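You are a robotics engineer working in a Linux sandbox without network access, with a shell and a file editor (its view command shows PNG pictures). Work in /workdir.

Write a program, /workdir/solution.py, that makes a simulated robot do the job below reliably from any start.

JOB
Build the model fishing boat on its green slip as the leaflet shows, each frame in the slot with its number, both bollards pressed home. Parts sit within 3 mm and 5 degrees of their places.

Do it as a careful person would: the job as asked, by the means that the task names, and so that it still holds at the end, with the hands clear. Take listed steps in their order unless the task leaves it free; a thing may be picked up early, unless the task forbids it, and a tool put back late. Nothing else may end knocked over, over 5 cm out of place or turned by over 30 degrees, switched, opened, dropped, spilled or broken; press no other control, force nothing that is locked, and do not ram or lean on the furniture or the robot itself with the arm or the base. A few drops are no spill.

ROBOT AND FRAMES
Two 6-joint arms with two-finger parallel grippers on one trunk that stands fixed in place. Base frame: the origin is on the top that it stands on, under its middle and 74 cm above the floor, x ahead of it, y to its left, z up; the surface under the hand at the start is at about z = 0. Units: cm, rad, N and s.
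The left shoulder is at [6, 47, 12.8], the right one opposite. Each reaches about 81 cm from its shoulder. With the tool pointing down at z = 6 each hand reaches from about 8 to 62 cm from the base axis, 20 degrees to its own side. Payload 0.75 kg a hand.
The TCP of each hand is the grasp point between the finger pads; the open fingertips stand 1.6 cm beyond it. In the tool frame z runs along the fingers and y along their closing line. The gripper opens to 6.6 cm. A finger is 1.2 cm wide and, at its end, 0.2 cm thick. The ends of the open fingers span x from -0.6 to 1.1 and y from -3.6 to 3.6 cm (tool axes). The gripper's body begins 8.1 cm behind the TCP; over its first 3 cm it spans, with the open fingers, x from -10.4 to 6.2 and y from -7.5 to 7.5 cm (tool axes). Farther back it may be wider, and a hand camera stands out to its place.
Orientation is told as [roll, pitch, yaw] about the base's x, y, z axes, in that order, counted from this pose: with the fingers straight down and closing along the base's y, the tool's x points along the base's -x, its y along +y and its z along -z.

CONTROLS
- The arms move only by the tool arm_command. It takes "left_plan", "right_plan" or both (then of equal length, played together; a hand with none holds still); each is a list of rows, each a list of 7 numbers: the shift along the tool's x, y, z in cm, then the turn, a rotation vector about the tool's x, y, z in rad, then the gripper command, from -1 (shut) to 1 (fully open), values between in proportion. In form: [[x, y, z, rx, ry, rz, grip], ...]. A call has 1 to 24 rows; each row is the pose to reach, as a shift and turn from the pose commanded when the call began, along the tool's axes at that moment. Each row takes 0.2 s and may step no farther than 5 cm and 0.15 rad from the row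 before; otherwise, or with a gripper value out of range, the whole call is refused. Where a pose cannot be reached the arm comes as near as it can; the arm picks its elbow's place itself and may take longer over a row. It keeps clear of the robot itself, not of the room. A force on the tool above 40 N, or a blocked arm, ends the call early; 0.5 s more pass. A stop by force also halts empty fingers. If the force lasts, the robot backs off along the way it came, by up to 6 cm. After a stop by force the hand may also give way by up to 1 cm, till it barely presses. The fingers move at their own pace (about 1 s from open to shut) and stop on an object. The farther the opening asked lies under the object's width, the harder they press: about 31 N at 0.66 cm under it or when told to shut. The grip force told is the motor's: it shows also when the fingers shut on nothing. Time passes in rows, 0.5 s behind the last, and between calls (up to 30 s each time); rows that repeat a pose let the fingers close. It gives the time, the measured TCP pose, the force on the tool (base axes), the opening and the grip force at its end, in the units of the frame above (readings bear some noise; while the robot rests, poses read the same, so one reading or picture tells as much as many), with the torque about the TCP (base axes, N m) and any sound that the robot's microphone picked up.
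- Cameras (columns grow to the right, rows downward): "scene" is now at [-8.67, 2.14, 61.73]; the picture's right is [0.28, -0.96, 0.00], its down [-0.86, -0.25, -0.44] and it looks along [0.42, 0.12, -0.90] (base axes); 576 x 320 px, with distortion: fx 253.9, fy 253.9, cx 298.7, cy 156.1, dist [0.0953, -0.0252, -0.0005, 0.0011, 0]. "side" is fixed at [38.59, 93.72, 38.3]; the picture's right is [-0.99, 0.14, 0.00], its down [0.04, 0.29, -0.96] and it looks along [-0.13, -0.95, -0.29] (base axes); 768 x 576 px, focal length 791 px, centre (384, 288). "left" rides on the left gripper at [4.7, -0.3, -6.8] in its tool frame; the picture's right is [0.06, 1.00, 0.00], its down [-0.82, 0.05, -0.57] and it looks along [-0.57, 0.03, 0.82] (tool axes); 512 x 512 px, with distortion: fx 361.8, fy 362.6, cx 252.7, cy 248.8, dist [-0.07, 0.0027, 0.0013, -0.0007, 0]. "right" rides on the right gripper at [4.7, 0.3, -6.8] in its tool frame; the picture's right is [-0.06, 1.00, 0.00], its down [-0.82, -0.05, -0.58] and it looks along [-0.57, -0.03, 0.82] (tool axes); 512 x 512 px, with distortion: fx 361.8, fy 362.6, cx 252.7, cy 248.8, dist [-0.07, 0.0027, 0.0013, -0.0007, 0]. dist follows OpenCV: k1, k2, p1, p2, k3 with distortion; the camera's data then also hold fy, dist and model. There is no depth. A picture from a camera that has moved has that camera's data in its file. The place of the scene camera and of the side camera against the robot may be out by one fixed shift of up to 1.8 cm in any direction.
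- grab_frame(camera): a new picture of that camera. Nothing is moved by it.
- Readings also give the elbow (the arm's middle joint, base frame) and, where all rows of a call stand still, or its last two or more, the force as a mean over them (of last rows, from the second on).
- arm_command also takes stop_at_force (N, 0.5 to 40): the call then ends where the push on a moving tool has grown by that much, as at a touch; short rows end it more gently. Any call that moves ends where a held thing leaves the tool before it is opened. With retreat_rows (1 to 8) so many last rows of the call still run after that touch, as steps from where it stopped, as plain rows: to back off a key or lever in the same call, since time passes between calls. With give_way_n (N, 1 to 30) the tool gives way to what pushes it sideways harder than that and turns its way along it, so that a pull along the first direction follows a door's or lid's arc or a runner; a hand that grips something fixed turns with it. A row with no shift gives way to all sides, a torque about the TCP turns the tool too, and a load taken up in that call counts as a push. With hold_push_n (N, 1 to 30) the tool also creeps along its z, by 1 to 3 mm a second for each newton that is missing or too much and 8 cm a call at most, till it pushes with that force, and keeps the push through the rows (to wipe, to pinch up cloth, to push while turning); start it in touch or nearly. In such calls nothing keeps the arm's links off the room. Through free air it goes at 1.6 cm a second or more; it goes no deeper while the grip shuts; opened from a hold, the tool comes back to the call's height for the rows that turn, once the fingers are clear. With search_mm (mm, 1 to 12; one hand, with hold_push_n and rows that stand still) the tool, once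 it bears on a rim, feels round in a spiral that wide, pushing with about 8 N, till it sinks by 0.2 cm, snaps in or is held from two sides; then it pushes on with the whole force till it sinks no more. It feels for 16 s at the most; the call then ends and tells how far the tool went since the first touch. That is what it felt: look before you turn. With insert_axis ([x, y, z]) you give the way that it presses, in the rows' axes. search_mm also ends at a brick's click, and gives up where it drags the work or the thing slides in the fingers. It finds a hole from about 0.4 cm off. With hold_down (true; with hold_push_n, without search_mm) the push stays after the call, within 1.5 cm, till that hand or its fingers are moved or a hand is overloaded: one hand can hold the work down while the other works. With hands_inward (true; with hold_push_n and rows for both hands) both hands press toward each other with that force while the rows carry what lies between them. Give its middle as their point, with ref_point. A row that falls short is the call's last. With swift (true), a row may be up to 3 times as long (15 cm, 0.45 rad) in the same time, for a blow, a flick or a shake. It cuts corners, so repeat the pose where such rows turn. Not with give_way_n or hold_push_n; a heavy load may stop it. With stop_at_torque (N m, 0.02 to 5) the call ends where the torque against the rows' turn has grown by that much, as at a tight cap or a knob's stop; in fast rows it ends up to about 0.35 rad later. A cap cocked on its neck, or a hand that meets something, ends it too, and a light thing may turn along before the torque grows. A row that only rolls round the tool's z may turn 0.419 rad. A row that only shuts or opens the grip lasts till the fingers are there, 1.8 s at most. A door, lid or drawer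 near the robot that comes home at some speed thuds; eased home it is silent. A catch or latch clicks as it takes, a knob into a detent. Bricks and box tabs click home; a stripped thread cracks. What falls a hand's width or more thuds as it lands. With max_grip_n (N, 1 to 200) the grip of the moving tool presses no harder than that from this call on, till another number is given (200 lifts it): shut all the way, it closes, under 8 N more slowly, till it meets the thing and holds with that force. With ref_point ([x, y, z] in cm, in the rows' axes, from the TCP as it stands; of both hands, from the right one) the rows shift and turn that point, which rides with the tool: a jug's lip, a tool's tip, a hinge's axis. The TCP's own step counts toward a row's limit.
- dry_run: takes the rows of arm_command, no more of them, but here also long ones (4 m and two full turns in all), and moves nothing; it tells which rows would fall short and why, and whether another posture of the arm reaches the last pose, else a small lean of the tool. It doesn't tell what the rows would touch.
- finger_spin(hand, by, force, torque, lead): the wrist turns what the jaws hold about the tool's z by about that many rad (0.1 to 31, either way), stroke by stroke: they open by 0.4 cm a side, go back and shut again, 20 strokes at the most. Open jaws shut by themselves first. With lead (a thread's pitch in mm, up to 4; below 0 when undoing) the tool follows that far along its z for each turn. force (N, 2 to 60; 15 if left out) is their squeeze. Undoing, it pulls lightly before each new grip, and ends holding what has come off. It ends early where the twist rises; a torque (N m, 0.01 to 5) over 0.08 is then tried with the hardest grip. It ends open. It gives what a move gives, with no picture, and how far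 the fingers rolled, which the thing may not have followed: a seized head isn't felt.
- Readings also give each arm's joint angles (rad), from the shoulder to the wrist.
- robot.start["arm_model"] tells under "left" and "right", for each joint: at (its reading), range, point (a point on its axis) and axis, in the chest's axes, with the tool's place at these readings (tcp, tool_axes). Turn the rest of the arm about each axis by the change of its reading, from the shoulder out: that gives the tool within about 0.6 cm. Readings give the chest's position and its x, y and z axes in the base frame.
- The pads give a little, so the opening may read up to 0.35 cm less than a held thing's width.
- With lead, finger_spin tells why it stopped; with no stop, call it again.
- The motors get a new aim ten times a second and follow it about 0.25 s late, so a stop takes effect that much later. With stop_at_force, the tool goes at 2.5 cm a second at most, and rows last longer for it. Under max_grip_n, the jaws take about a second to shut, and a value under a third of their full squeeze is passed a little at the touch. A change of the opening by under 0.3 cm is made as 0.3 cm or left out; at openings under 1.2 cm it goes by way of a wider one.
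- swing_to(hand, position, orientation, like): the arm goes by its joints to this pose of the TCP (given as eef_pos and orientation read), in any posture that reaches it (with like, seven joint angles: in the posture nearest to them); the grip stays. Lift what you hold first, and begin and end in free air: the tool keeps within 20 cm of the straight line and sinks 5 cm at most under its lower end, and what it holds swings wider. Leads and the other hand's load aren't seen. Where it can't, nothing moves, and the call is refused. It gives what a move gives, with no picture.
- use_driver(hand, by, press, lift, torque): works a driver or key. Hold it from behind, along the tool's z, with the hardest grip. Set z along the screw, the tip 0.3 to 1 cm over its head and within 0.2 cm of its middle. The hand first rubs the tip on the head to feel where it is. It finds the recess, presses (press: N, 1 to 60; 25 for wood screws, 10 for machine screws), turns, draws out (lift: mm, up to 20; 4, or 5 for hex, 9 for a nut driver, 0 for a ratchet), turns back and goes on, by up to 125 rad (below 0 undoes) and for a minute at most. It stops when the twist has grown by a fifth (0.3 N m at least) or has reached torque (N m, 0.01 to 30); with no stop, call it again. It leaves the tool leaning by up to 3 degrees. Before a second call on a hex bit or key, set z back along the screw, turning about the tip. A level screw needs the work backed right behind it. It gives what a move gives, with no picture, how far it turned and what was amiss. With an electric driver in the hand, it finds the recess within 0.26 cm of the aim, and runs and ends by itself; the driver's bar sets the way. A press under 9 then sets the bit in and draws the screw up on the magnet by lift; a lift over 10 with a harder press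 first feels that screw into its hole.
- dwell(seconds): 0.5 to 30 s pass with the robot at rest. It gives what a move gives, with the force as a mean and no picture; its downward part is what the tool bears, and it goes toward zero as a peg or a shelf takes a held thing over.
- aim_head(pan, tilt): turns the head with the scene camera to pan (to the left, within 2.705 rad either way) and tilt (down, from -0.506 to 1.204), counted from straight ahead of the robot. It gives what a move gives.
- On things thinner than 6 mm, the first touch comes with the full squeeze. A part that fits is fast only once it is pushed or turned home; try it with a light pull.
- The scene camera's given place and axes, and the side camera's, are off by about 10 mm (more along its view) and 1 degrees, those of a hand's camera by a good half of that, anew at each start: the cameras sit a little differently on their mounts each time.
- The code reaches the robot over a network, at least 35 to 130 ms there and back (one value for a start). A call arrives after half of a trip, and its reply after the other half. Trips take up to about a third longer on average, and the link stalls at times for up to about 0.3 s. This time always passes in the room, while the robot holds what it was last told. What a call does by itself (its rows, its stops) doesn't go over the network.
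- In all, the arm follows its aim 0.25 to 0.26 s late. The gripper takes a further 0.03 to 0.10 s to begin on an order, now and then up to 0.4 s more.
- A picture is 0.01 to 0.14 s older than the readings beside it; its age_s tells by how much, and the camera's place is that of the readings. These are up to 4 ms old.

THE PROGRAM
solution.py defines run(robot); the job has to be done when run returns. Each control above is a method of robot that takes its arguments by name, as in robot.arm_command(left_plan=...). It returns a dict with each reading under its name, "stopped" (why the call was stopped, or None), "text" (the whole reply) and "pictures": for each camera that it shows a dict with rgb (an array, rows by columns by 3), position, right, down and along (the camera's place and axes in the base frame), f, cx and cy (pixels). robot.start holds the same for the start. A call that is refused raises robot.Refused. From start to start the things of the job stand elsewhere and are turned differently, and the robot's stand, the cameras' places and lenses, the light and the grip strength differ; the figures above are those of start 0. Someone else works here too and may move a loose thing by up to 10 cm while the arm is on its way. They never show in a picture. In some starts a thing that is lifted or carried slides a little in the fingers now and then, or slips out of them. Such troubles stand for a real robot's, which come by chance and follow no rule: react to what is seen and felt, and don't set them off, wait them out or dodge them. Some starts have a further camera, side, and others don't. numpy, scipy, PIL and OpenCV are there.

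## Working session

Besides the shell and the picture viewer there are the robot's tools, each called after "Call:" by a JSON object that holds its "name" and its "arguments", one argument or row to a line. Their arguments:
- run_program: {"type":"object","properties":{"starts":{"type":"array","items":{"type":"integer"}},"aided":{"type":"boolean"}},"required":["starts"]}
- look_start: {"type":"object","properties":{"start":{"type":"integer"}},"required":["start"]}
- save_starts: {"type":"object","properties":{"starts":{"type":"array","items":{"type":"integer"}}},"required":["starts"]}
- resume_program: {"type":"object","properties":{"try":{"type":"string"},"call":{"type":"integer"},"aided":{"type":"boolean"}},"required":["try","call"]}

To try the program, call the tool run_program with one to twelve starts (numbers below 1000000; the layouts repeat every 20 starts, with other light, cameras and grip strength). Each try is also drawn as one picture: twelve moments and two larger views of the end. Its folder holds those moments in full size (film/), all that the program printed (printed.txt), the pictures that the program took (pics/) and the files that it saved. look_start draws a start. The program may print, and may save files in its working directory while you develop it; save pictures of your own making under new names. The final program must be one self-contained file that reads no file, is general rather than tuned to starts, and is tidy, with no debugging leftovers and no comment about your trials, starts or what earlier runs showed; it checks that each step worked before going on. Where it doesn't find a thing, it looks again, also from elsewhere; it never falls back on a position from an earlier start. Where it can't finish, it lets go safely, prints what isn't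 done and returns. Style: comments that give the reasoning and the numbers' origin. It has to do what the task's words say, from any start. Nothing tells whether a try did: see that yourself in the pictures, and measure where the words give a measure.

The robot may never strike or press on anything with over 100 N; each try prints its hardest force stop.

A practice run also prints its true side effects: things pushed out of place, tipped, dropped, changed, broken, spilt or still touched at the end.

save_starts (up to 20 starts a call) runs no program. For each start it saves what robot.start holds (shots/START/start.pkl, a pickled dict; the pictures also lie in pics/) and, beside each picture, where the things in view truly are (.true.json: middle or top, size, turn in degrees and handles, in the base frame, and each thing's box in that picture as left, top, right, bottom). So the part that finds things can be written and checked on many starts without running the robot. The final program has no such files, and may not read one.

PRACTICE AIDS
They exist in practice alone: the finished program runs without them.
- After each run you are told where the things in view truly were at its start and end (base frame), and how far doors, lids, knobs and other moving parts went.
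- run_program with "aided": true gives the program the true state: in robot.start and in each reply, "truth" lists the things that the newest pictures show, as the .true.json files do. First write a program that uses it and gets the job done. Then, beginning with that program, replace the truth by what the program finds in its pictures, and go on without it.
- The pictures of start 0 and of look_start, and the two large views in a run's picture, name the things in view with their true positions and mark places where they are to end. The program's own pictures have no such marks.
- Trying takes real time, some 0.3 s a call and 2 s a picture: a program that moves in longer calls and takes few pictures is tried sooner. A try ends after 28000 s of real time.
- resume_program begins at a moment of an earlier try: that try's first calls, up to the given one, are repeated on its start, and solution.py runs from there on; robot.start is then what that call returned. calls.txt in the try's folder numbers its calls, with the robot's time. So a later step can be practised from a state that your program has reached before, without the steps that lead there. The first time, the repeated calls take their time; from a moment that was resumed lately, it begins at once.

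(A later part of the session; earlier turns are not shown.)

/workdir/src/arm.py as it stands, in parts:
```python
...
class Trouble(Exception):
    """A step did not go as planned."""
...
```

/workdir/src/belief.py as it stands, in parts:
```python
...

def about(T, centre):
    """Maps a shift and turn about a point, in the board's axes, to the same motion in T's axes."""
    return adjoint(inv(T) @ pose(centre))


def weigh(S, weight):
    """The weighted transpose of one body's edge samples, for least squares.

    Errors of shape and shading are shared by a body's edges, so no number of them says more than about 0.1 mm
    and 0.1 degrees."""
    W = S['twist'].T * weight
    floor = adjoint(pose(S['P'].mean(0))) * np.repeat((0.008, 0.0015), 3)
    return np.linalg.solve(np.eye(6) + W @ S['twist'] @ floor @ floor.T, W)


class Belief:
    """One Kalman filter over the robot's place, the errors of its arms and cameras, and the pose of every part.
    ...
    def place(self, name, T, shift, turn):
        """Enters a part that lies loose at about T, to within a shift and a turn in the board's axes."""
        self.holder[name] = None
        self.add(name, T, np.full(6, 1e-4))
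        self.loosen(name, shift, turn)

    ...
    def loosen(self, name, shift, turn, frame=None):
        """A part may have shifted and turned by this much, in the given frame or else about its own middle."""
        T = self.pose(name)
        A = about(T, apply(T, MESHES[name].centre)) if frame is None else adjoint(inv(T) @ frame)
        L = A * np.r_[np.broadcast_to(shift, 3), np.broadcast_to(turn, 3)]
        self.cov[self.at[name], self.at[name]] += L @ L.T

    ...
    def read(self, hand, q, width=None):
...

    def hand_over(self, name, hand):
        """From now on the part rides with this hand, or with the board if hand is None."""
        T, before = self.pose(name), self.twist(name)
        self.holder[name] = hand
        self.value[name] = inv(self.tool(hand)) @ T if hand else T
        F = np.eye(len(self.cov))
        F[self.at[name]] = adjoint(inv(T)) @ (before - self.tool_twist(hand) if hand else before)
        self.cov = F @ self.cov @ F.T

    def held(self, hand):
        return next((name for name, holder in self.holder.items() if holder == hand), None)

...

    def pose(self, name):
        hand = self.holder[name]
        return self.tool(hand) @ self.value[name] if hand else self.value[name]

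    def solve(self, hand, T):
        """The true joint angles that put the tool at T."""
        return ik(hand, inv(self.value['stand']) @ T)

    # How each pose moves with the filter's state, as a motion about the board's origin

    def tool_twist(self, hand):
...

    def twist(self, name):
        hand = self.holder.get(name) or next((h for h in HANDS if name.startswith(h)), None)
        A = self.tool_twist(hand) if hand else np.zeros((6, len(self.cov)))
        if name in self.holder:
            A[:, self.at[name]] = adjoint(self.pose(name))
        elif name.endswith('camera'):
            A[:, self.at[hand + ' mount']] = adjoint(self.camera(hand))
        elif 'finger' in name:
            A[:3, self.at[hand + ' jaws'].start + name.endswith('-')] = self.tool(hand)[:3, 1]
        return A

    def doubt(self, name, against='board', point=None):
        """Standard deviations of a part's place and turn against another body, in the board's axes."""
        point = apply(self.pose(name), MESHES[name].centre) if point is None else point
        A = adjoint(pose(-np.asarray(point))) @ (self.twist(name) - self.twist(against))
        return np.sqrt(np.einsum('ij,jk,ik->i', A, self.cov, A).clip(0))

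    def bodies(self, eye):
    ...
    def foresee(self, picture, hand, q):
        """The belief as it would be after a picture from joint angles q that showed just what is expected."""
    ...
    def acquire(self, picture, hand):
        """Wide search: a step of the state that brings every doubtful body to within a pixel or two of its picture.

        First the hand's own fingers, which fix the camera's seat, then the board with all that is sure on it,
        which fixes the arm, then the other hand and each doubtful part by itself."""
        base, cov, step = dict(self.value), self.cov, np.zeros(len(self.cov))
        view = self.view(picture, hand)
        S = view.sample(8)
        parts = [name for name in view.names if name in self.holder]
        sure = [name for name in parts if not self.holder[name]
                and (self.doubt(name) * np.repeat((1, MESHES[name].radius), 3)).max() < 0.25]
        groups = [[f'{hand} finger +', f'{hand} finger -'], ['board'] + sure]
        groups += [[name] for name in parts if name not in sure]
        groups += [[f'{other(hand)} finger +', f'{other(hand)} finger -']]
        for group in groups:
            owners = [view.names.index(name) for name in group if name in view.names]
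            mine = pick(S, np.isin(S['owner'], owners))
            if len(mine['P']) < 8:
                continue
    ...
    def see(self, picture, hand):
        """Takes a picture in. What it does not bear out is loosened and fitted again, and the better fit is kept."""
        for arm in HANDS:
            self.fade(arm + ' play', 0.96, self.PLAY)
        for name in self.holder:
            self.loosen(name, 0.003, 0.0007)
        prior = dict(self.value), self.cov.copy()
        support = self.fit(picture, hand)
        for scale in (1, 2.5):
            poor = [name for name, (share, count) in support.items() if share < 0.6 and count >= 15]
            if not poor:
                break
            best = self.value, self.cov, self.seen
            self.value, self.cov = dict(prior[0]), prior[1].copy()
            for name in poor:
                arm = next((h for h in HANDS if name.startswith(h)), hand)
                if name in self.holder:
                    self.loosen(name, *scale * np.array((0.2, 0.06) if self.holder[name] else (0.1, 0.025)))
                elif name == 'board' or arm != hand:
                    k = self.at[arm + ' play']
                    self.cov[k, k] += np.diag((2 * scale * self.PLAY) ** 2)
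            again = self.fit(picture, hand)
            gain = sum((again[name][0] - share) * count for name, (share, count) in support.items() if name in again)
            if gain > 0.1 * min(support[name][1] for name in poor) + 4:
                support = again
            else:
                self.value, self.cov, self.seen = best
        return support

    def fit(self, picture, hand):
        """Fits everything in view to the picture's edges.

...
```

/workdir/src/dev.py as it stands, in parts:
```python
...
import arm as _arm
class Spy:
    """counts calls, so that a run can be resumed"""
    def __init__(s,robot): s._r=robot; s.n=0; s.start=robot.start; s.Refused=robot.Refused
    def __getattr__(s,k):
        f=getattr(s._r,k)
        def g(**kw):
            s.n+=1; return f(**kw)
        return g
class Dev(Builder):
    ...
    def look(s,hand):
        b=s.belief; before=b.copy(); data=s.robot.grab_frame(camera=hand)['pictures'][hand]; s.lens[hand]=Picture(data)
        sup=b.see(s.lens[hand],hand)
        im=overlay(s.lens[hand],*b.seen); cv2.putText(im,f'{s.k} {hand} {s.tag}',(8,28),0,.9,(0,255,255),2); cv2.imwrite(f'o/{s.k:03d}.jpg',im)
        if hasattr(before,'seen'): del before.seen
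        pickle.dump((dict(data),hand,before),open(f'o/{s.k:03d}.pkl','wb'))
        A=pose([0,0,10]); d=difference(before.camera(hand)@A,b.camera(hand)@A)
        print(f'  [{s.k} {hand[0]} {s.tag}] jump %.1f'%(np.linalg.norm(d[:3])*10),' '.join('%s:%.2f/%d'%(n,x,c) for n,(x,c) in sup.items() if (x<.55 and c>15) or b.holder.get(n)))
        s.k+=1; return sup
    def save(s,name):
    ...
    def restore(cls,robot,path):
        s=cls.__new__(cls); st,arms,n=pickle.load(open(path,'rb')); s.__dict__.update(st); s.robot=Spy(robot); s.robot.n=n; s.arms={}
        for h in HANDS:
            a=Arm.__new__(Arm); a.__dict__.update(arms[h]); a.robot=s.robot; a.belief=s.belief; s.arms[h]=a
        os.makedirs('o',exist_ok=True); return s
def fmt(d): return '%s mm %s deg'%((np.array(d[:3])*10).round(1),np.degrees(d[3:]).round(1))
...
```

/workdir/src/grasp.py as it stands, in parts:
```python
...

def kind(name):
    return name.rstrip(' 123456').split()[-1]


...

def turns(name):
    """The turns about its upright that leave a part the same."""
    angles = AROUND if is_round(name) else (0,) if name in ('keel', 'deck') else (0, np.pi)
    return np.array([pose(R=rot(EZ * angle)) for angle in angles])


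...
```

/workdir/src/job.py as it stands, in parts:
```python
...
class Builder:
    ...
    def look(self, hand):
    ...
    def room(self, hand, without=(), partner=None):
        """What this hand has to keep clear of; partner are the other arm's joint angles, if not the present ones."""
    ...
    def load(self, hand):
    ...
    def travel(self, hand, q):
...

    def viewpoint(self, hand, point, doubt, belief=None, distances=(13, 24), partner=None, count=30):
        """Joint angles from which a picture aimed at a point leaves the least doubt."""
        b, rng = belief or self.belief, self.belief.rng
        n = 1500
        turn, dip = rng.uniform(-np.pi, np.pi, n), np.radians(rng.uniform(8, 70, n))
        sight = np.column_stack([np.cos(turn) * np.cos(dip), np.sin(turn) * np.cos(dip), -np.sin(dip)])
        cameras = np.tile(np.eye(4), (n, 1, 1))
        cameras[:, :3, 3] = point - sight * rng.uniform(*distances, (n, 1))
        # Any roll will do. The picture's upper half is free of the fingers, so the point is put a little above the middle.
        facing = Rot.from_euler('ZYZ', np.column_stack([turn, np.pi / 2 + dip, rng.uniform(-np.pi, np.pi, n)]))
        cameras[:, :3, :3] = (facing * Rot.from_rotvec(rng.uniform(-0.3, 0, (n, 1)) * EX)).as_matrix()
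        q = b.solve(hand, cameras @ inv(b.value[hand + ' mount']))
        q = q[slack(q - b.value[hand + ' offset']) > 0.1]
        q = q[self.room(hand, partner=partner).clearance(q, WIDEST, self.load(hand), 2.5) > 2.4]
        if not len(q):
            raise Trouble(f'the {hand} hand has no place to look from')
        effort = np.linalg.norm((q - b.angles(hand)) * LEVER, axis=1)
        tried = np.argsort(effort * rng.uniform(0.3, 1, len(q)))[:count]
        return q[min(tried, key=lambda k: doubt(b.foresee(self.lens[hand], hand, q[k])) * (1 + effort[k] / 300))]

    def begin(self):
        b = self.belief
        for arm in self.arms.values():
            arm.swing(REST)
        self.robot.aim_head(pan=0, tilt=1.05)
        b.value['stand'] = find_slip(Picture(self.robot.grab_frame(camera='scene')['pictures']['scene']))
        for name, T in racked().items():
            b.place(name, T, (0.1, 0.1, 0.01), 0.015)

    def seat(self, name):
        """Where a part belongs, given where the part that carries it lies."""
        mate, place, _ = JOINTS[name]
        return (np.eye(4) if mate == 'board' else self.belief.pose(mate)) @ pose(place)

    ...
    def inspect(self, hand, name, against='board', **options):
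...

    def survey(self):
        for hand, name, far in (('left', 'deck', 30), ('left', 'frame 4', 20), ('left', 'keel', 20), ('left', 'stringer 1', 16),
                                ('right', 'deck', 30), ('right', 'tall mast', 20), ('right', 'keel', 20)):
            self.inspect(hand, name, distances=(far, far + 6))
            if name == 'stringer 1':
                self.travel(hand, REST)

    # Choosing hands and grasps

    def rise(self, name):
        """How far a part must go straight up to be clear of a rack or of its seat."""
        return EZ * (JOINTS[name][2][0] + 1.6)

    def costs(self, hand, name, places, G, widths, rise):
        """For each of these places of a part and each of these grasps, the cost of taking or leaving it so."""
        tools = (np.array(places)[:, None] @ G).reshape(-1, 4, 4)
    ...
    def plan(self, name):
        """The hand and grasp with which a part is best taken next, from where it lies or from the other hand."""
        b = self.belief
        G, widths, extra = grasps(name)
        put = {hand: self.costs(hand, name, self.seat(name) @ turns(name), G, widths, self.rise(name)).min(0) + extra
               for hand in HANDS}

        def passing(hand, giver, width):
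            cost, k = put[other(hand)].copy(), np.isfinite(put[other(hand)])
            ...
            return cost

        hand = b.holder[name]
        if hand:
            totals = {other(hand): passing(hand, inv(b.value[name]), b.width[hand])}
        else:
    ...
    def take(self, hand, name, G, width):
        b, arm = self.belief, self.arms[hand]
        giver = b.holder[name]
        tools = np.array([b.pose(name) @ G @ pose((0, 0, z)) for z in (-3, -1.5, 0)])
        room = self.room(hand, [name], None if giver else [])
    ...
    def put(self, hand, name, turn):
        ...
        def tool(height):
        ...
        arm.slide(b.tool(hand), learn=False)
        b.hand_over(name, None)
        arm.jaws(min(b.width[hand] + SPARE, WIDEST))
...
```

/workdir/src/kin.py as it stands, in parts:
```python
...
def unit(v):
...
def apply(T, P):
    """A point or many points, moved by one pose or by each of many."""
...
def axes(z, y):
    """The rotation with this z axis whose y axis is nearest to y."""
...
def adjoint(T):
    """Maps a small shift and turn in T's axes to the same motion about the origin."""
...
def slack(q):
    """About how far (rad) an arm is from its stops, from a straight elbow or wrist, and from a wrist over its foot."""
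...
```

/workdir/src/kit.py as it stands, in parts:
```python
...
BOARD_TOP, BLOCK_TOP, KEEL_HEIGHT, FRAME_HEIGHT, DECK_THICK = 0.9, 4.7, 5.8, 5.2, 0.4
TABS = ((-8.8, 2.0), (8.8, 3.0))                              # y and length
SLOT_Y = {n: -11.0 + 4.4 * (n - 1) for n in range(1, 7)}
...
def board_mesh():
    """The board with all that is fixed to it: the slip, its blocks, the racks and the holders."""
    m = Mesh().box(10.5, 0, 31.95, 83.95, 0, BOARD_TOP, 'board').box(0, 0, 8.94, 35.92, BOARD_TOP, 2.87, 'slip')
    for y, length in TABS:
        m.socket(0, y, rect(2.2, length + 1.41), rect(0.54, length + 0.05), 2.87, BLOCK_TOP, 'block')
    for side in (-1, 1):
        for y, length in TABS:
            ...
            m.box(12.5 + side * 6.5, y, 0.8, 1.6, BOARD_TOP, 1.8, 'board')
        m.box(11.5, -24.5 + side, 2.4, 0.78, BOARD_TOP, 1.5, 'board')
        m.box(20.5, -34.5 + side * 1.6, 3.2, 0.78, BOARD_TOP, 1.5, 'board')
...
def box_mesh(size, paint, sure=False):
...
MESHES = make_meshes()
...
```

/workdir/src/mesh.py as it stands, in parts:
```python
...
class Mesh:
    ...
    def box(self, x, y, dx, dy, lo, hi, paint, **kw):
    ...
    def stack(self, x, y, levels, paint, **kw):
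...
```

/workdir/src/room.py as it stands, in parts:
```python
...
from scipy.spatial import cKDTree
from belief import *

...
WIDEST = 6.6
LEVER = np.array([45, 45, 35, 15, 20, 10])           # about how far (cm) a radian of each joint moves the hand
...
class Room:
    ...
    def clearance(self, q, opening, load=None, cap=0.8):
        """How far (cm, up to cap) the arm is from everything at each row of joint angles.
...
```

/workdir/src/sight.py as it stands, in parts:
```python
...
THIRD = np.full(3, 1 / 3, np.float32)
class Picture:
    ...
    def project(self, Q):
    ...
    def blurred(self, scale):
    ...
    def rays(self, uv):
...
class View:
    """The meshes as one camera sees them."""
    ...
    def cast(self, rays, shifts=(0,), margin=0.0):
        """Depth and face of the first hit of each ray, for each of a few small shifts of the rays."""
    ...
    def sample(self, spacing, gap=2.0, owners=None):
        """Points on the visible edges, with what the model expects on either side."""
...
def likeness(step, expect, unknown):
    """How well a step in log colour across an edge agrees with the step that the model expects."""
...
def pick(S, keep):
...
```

View /workdir/v/a.png

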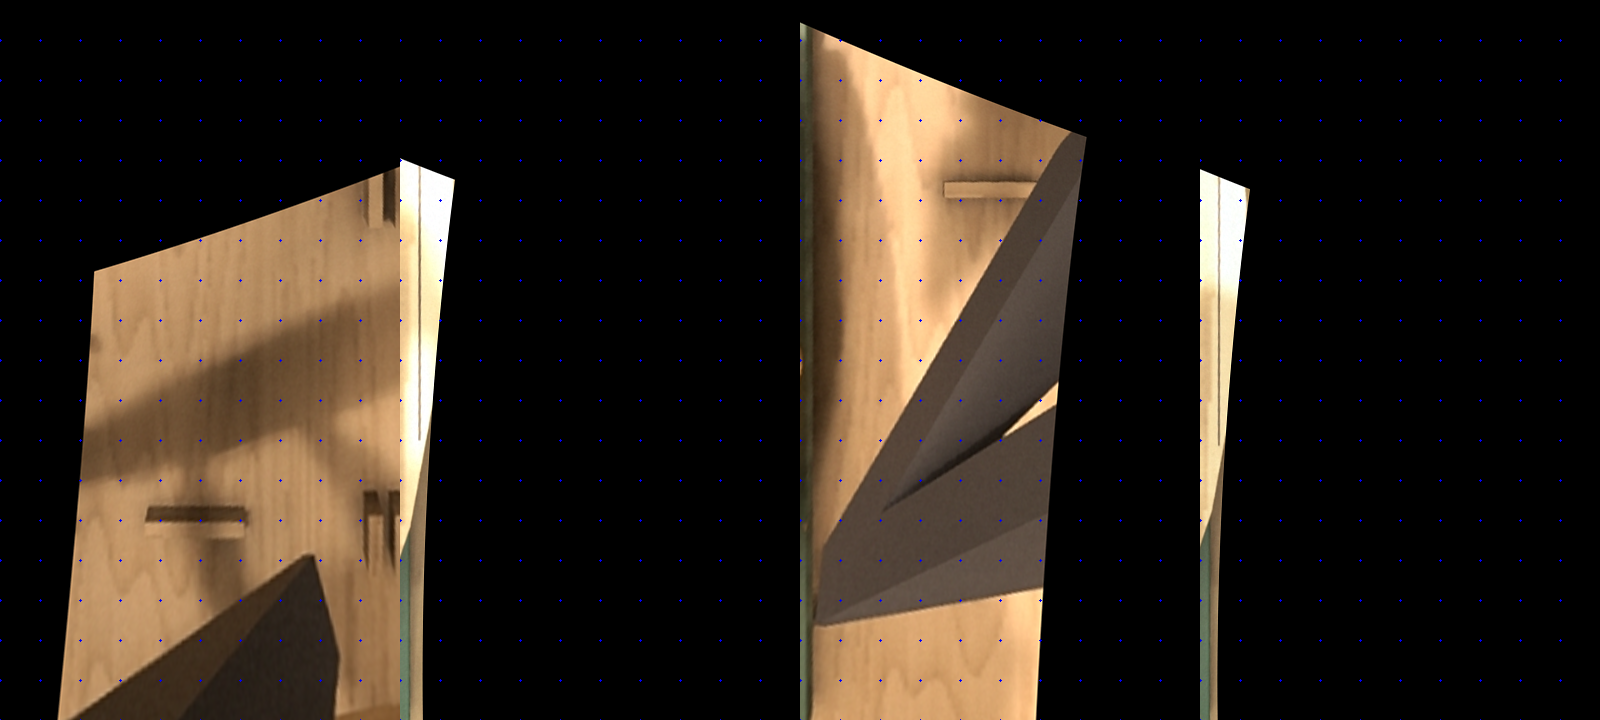

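```bash
cd /workdir && python - <<'E'
s=open('src/kit.py').read()
s=s.replace("        m.box(11.5, -24.5 + side,","        m.box(13.7, side * 8.5, 5.0, 0.8, BOARD_TOP, 1.8, 'board')\n        m.box(11.5, -24.5 + side,")
open('src/kit.py','w').write(s)
s=open('src/belief.py').read()
s=s.replace("self.holder[name] = None\n","self.holder[name] = 'board'\n")
i=s.index("    def hand_over"); j=s.index("    def held")
s=s[:i]+'''    def hand_over(self, name, holder):
        """From now on the part rides with this holder: a hand, the board or another part."""
        T, before = self.pose(name), self.twist(name)
        self.holder[name], self.value[name] = holder, inv(self.pose(holder)) @ T
        F = np.eye(len(self.cov))
        F[self.at[name]] = adjoint(inv(T)) @ (before - self.twist(holder))
        self.cov = F @ self.cov @ F.T

'''+s[j:]
i=s.index("    def pose(self"); j=s.index("    def solve")
s=s[:i]+'''    def pose(self, name):
        if name in self.holder:
            return self.pose(self.holder[name]) @ self.value[name]
        return self.tool(name) if name in HANDS else np.eye(4)

    def middle(self, name):
        return apply(self.pose(name), MESHES[name].centre)

'''+s[j:]
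i=s.index("    def twist(self"); j=s.index("    def doubt")
s=s[:i]+'''    def twist(self, name):
        if name in self.holder:
            A = self.twist(self.holder[name])
            A[:, self.at[name]] = adjoint(self.pose(name))
            return A
        hand = name.split()[0]
        A = self.tool_twist(hand) if hand in HANDS else np.zeros((6, len(self.cov)))
        if name.endswith('camera'):
            A[:, self.at[hand + ' mount']] = adjoint(self.camera(hand))
        elif 'finger' in name:
            A[:3, self.at[hand + ' jaws'].start + name.endswith('-')] = self.tool(hand)[:3, 1]
        return A

'''+s[j:]
s=s.replace("point = apply(self.pose(name), MESHES[name].centre) if point is None else point","point = self.middle(name) if point is None else point")
s=s.replace("A = about(T, apply(T, MESHES[name].centre)) if frame is None else adjoint(inv(T) @ frame)","A = adjoint(inv(T) @ (pose(self.middle(name)) if frame is None else frame))")
i=s.index("def about("); j=s.index("def weigh"); s=s[:i]+s[j:]
s=s.replace("if not self.holder[name]\n","if self.holder[name] not in HANDS\n")
s=s.replace("(0.2, 0.06) if self.holder[name] else","(0.2, 0.06) if self.holder[name] in HANDS else")
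s=s.replace("""        for name in self.holder:
            self.loosen(name, 0.003, 0.0007)
""","")
s=s.replace("""                self.value, self.cov, self.seen = best
        return support""","""                self.value, self.cov, self.seen = best
        # Pictures share their errors, so many of them must not add up to certainty.
        for name in support.keys() & self.holder.keys():
            self.loosen(name, 0.003, 0.0005)
        return support""")
open('src/belief.py','w').write(s)
s=open('src/dev.py').read()
s=s.replace("        os.makedirs('o',exist_ok=True); return s","        s.belief.holder=s.belief.holder\n        os.makedirs('o',exist_ok=True); return s")
s=s.replace("class Spy:","""def _setstate(b,st):
    b.__dict__.update(st); b.holder={k:v or 'board' for k,v in b.holder.items()}
Belief.__setstate__=_setstate
class Spy:""").replace("        s.belief.holder=s.belief.holder\n","").replace("or b.holder.get(n))","or b.holder.get(n) in HANDS)")
open('src/dev.py','w').write(s)
E
cat > src/find.py <<'E'
from belief import *

# ---- Finding parts that may lie anywhere ----

CELL, SPAN, WAYS = 0.2, 24, 16        # the ground's grid (cm), its half width, and the number of edge directions
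LEVEL = 0.5                           # edges are taken to lie at a multiple of this height


def kind(name):
    return name.rstrip(' 123456').split()[-1]


def is_round(name):
    return kind(name) in ('funnel', 'bollard', 'mast')


def resting(name):
    """The poses in which a part can lie on level ground at the origin, but for a turn about the vertical."""
    ups = dict(keel=(EX, -EX), frame=(EY,), stringer=(EZ,), deck=(EZ, -EZ), wheelhouse=(EZ, -EZ, EX, EY), hatch=(EZ, -EZ),
               roof=(EZ, -EZ), funnel=(EZ, -EZ, EX), bollard=((1, 0, 0.12), -EZ), mast=(EX,))[kind(name)]
    mesh, places = MESHES[name], []
    for up in ups:
        R = axes(up, EX if up[1] else EY).T
        places.append(pose(-np.r_[(R @ mesh.centre)[:2], (mesh.V @ R[2]).min()], R))
    return places


class Ground:
    """A picture laid flat on the ground, in which parts are sought by their outlines as seen from above."""

    def __init__(self, belief, picture, hand):
        self.belief, self.picture, self.hand = belief, picture, hand
        self.camera = camera = belief.camera(hand)
        sight = camera[:3, :3] @ (0, -0.15, 1)
        centre = camera[:3, 3] - sight * camera[2, 3] / min(sight[2], -0.5)
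        self.xy = centre[:2] + np.stack(np.meshgrid(*[np.arange(-SPAN, SPAN, CELL)] * 2, indexing='ij'), -1)
        self.floor = np.zeros(self.xy.shape[:2])
        for (x, y), size, top in FLATS:
            self.floor[(np.abs(self.xy - (x, y)) < np.array(size) / 2).all(-1)] = top
        # Whatever is known to be there, other than the table and the board, hides the ground.
        view = View(picture, camera, belief.bodies(hand))
        pixels = np.stack(np.meshgrid(*(np.arange(2, n, 4) for n in picture.size)), -1)
        face = view.cast(picture.rays(pixels))[0][1].reshape(pixels.shape[:2])
        bare = np.isin(view.tri_owner[face], [k for k, name in enumerate(view.names) if name in ('table', 'board')])
        self.bare = cv2.resize(cv2.erode(np.uint8(bare & (face >= 0)), np.ones((2, 2))), picture.size.tolist())
        self.steps, self.maps = {}, {}

    def edges(self, level, way, expect):
        """How much each cell looks like an edge at this height, facing this way, with this step in colour."""
        if level not in self.steps:
            Q = apply(inv(self.camera), np.dstack([self.xy, self.floor + level * LEVEL]))
            uv = self.picture.project(Q).astype(np.float32)
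            flat = cv2.GaussianBlur(cv2.remap(self.picture.blurred(2), uv, None, cv2.INTER_LINEAR), (0, 0), 0.7)
            seen = cv2.erode(cv2.remap(self.bare, uv, None, cv2.INTER_NEAREST), np.ones((3, 3))) > 0
            self.steps[level] = 3 * np.array(np.gradient(flat, axis=(0, 1))), seen
        if (level, way, expect) not in self.maps:
            (dx, dy), seen = self.steps[level]
            c, s = np.float32([np.cos(way * 2 * np.pi / WAYS), np.sin(way * 2 * np.pi / WAYS)])
            want = np.float32(expect)
            across, along = likeness(c * dx + s * dy, want, False), np.abs((c * dy - s * dx) @ THIRD)
            score = (across / (across + along + 0.1 + 0.4 * np.linalg.norm(want))).astype(np.float32)
            self.maps[level, way, expect] = np.where(seen, score, np.float32(0.15))
        return self.maps[level, way, expect]

    def outline(self, name, rest):
        """Points on a resting part's edges as seen from straight above, their directions and steps in colour."""
        mesh = MESHES[name]
        view = View(self.picture, pose((0, 0, 20 + 2 * mesh.radius), rot(EX * np.pi)),
                    [(name, mesh, rest), ('ground', box_mesh((200, 200, 1), 'board'), pose((0, 0, -0.5)))])
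        S = view.sample(2, owners=[0])
        contrast = np.linalg.norm(S['expect'], axis=1)
        S = pick(S, contrast > min(0.4 * contrast.max(), 0.1))
        S = pick(S, slice(None, None, len(S['P']) // 60 + 1))
        # An edge is the same from either side, so all are taken from light to dark.
        sense = np.where(S['expect'].sum(1) > 0, -1, 1)[:, None]
        normal = S['normal'] * sense
        return S['P'], np.arctan2(-normal[:, 1], normal[:, 0]), list(map(tuple, (S['expect'] * sense * 4).round() / 4))

    def guesses(self, name, count=3):
        """The poses at which a part's outline fits best, best first, each with its score."""
        found, n = [], len(self.xy)
        for rest in resting(name):
            P, facing, expect = self.outline(name, rest)
            radius = np.linalg.norm(P[:, :2], axis=1).max()
            pad = int(radius / CELL) + 2
            upright = abs(rest[2, 2]) > 0.9
            whole = 0.01 if upright and is_round(name) else np.pi if upright and name not in ('keel', 'deck') else 2 * np.pi
            levels = np.round(P[:, 2] / LEVEL).astype(int)
            best, turn = np.zeros((n, n), np.float32), np.zeros((n, n))
            for yaw in np.arange(0, whole, min(1.5 * CELL / radius, 0.2)):
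                total = np.full((n + 2 * pad, n + 2 * pad), 0.15 * len(P), np.float32)
                cells = pad - np.round(P @ rot(EZ * yaw)[:2].T / CELL).astype(int)
                ways = np.round((facing + yaw) * WAYS / (2 * np.pi)).astype(int) % WAYS
                for (i, j), *key in zip(cells, levels, ways, expect):
                    total[i:i + n, j:j + n] += self.edges(*key) - 0.15
                total = total[pad:-pad, pad:-pad] / len(P)
                turn[total > best] = yaw
                best = np.maximum(best, total)
            for _ in range(count):
                i, j = np.unravel_index(best.argmax(), best.shape)
                found.append((best[i, j], pose((*self.xy[i, j], self.floor[i, j]), rot(EZ * turn[i, j])) @ rest))
                best[max(i - 6, 0):i + 7, max(j - 6, 0):j + 7] = 0
        return sorted(found, key=lambda guess: -guess[0])[:count]
E
python - <<'E'
s=open('/workdir/src/kit.py').read()
s=s.replace("""    m = Mesh().box(10.5, 0, 31.95, 83.95, 0, BOARD_TOP, 'board').box(0, 0, 8.94, 35.92, BOARD_TOP, 2.87, 'slip')
""","""    m = Mesh()
    for (middle, size, top), bottom, paint in zip(FLATS, (0, BOARD_TOP), ('board', 'slip')):
        m.box(*middle, *size, bottom, top, paint)
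""").replace("TABS = ((-8.8","FLATS = (((10.5, 0), (31.95, 83.95), BOARD_TOP), ((0, 0), (8.94, 35.92), 2.87))     # the board and the slip\nTABS = ((-8.8",1)
open('/workdir/src/kit.py','w').write(s)
s=open('/workdir/src/room.py').read().replace("from belief import *","from find import *"); open('/workdir/src/room.py','w').write(s)
s=open('/workdir/src/grasp.py').read(); i=s.index('def kind('); j=s.index('def turns'); open('/workdir/src/grasp.py','w').write(s[:i]+s[j:])
s=open('/workdir/src/job.py').read()
s=s.replace("        return (np.eye(4) if mate == 'board' else self.belief.pose(mate)) @ pose(place)","        return self.belief.pose(mate) @ pose(place)")
s=s.replace("        hand = b.holder[name]\n        if hand:","        hand = b.holder[name]\n        if hand in HANDS:")
s=s.replace("giver = b.holder[name]\n","giver = b.holder[name] if b.holder[name] in HANDS else None\n")
s=s.replace("            hand = b.holder[name]\n            turn","            hand = b.holder[name] if b.holder[name] in HANDS else None\n            turn")
s=s.replace("b.hand_over(name, None)","b.hand_over(name, mate)")
s=s.replace("    # Choosing hands and grasps",'''    def overlook(self, hands, cells, odds):
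        """Looks down on as much as can be of the likely places; their odds fall where it has looked."""
        b, options = self.belief, []

        def covered(camera):
            sight = cells - camera[:3, 3]
            return sight @ camera[:3, :3] @ unit((0, -0.25, 1)) > 0.91 * np.linalg.norm(sight, axis=1)

        for hand in hands:
            points = cells[b.rng.choice(len(cells), 3000, p=odds ** 2 / (odds ** 2).sum())]
            q = self.vantages(hand, points, (30, 36), (62, 90))
            for angles in q[:200]:
                camera = b.value['stand'] @ fk(hand, angles) @ b.value[hand + ' mount']
                effort = np.linalg.norm((angles - b.angles(hand)) * LEVER)
                options.append((odds[covered(camera)].sum() / (1 + effort / 300), hand, angles))
        _, hand, q = max(options, key=lambda option: option[0])
        self.travel(hand, q)
        self.look(hand)
        odds[covered(b.camera(hand))] *= 0.15
        return hand

    # Choosing hands and grasps''')
i=s.index("    def viewpoint("); j=s.index("    def begin(")
s=s[:i]+'''    def vantages(self, hand, points, distances, dips, partner=None):
        """Joint angles, clear of everything, that aim the camera from some random side at one of the points each."""
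        b, rng, n = self.belief, self.belief.rng, len(points)
        turn, dip = rng.uniform(-np.pi, np.pi, n), np.radians(rng.uniform(*dips, n))
        sight = np.column_stack([np.cos(turn) * np.cos(dip), np.sin(turn) * np.cos(dip), -np.sin(dip)])
        cameras = np.tile(np.eye(4), (n, 1, 1))
        cameras[:, :3, 3] = points - sight * rng.uniform(*distances, (n, 1))
        # Any roll will do. The picture's upper half is free of the fingers, so the point is put a little above the middle.
        facing = Rot.from_euler('ZYZ', np.column_stack([turn, np.pi / 2 + dip, rng.uniform(-np.pi, np.pi, n)]))
        cameras[:, :3, :3] = (facing * Rot.from_rotvec(rng.uniform(-0.35, -0.05, (n, 1)) * EX)).as_matrix()
        q = b.solve(hand, cameras @ inv(b.value[hand + ' mount']))
        q = q[slack(q - b.value[hand + ' offset']) > 0.1]
        return q[self.room(hand, partner=partner).clearance(q, WIDEST, self.load(hand), 2.5) > 2.4]

    def viewpoint(self, hand, point, doubt, belief=None, distances=(13, 24), partner=None, count=30):
        """Joint angles from which a picture aimed at a point leaves the least doubt."""
        b, rng = belief or self.belief, self.belief.rng
        q = self.vantages(hand, np.tile(point, (1500, 1)), distances, (8, 70), partner)
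        if not len(q):
            raise Trouble(f'the {hand} hand has no place to look from')
        effort = np.linalg.norm((q - b.angles(hand)) * LEVER, axis=1)
        tried = np.argsort(effort * rng.uniform(0.3, 1, len(q)))[:count]
        return q[min(tried, key=lambda k: doubt(b.foresee(self.lens[hand], hand, q[k])) * (1 + effort[k] / 300))]

'''+s[j:]
open('/workdir/src/job.py','w').write(s)
E
cat > solution.py <<'E'
import sys; sys.path.insert(0,'/workdir/src')
from dev import *
def run(robot):
    s=Dev(robot); b=s.belief; t=time.time()
    s.begin()
    for name,far in (('deck',30),('tall mast',24)): s.inspect('right',name,distances=(far,far+6))
    cells=np.stack(np.meshgrid(np.arange(-14,32,2.),np.arange(-52,-6,2.),[.5]),-1).reshape(-1,3); odds=np.ones(len(cells))
    for k in range(4): s.overlook(['right'],cells,odds)
    print(odds.mean(),time.time()-t,time.strftime('%X')); s.save('a')
    print(' \n'*1500)
E
python mock.py 0 7 | grep -v '^ *$'
```

```text
0.11121613894139885 2.7580857276916504 20:36:20
CHECKPOINT a call 11
layout 0 calls 10 rows 90 cpu 3
0.13183627126654066 2.149766683578491 20:36:23
CHECKPOINT a call 11
layout 7 calls 10 rows 91 cpu 2
```

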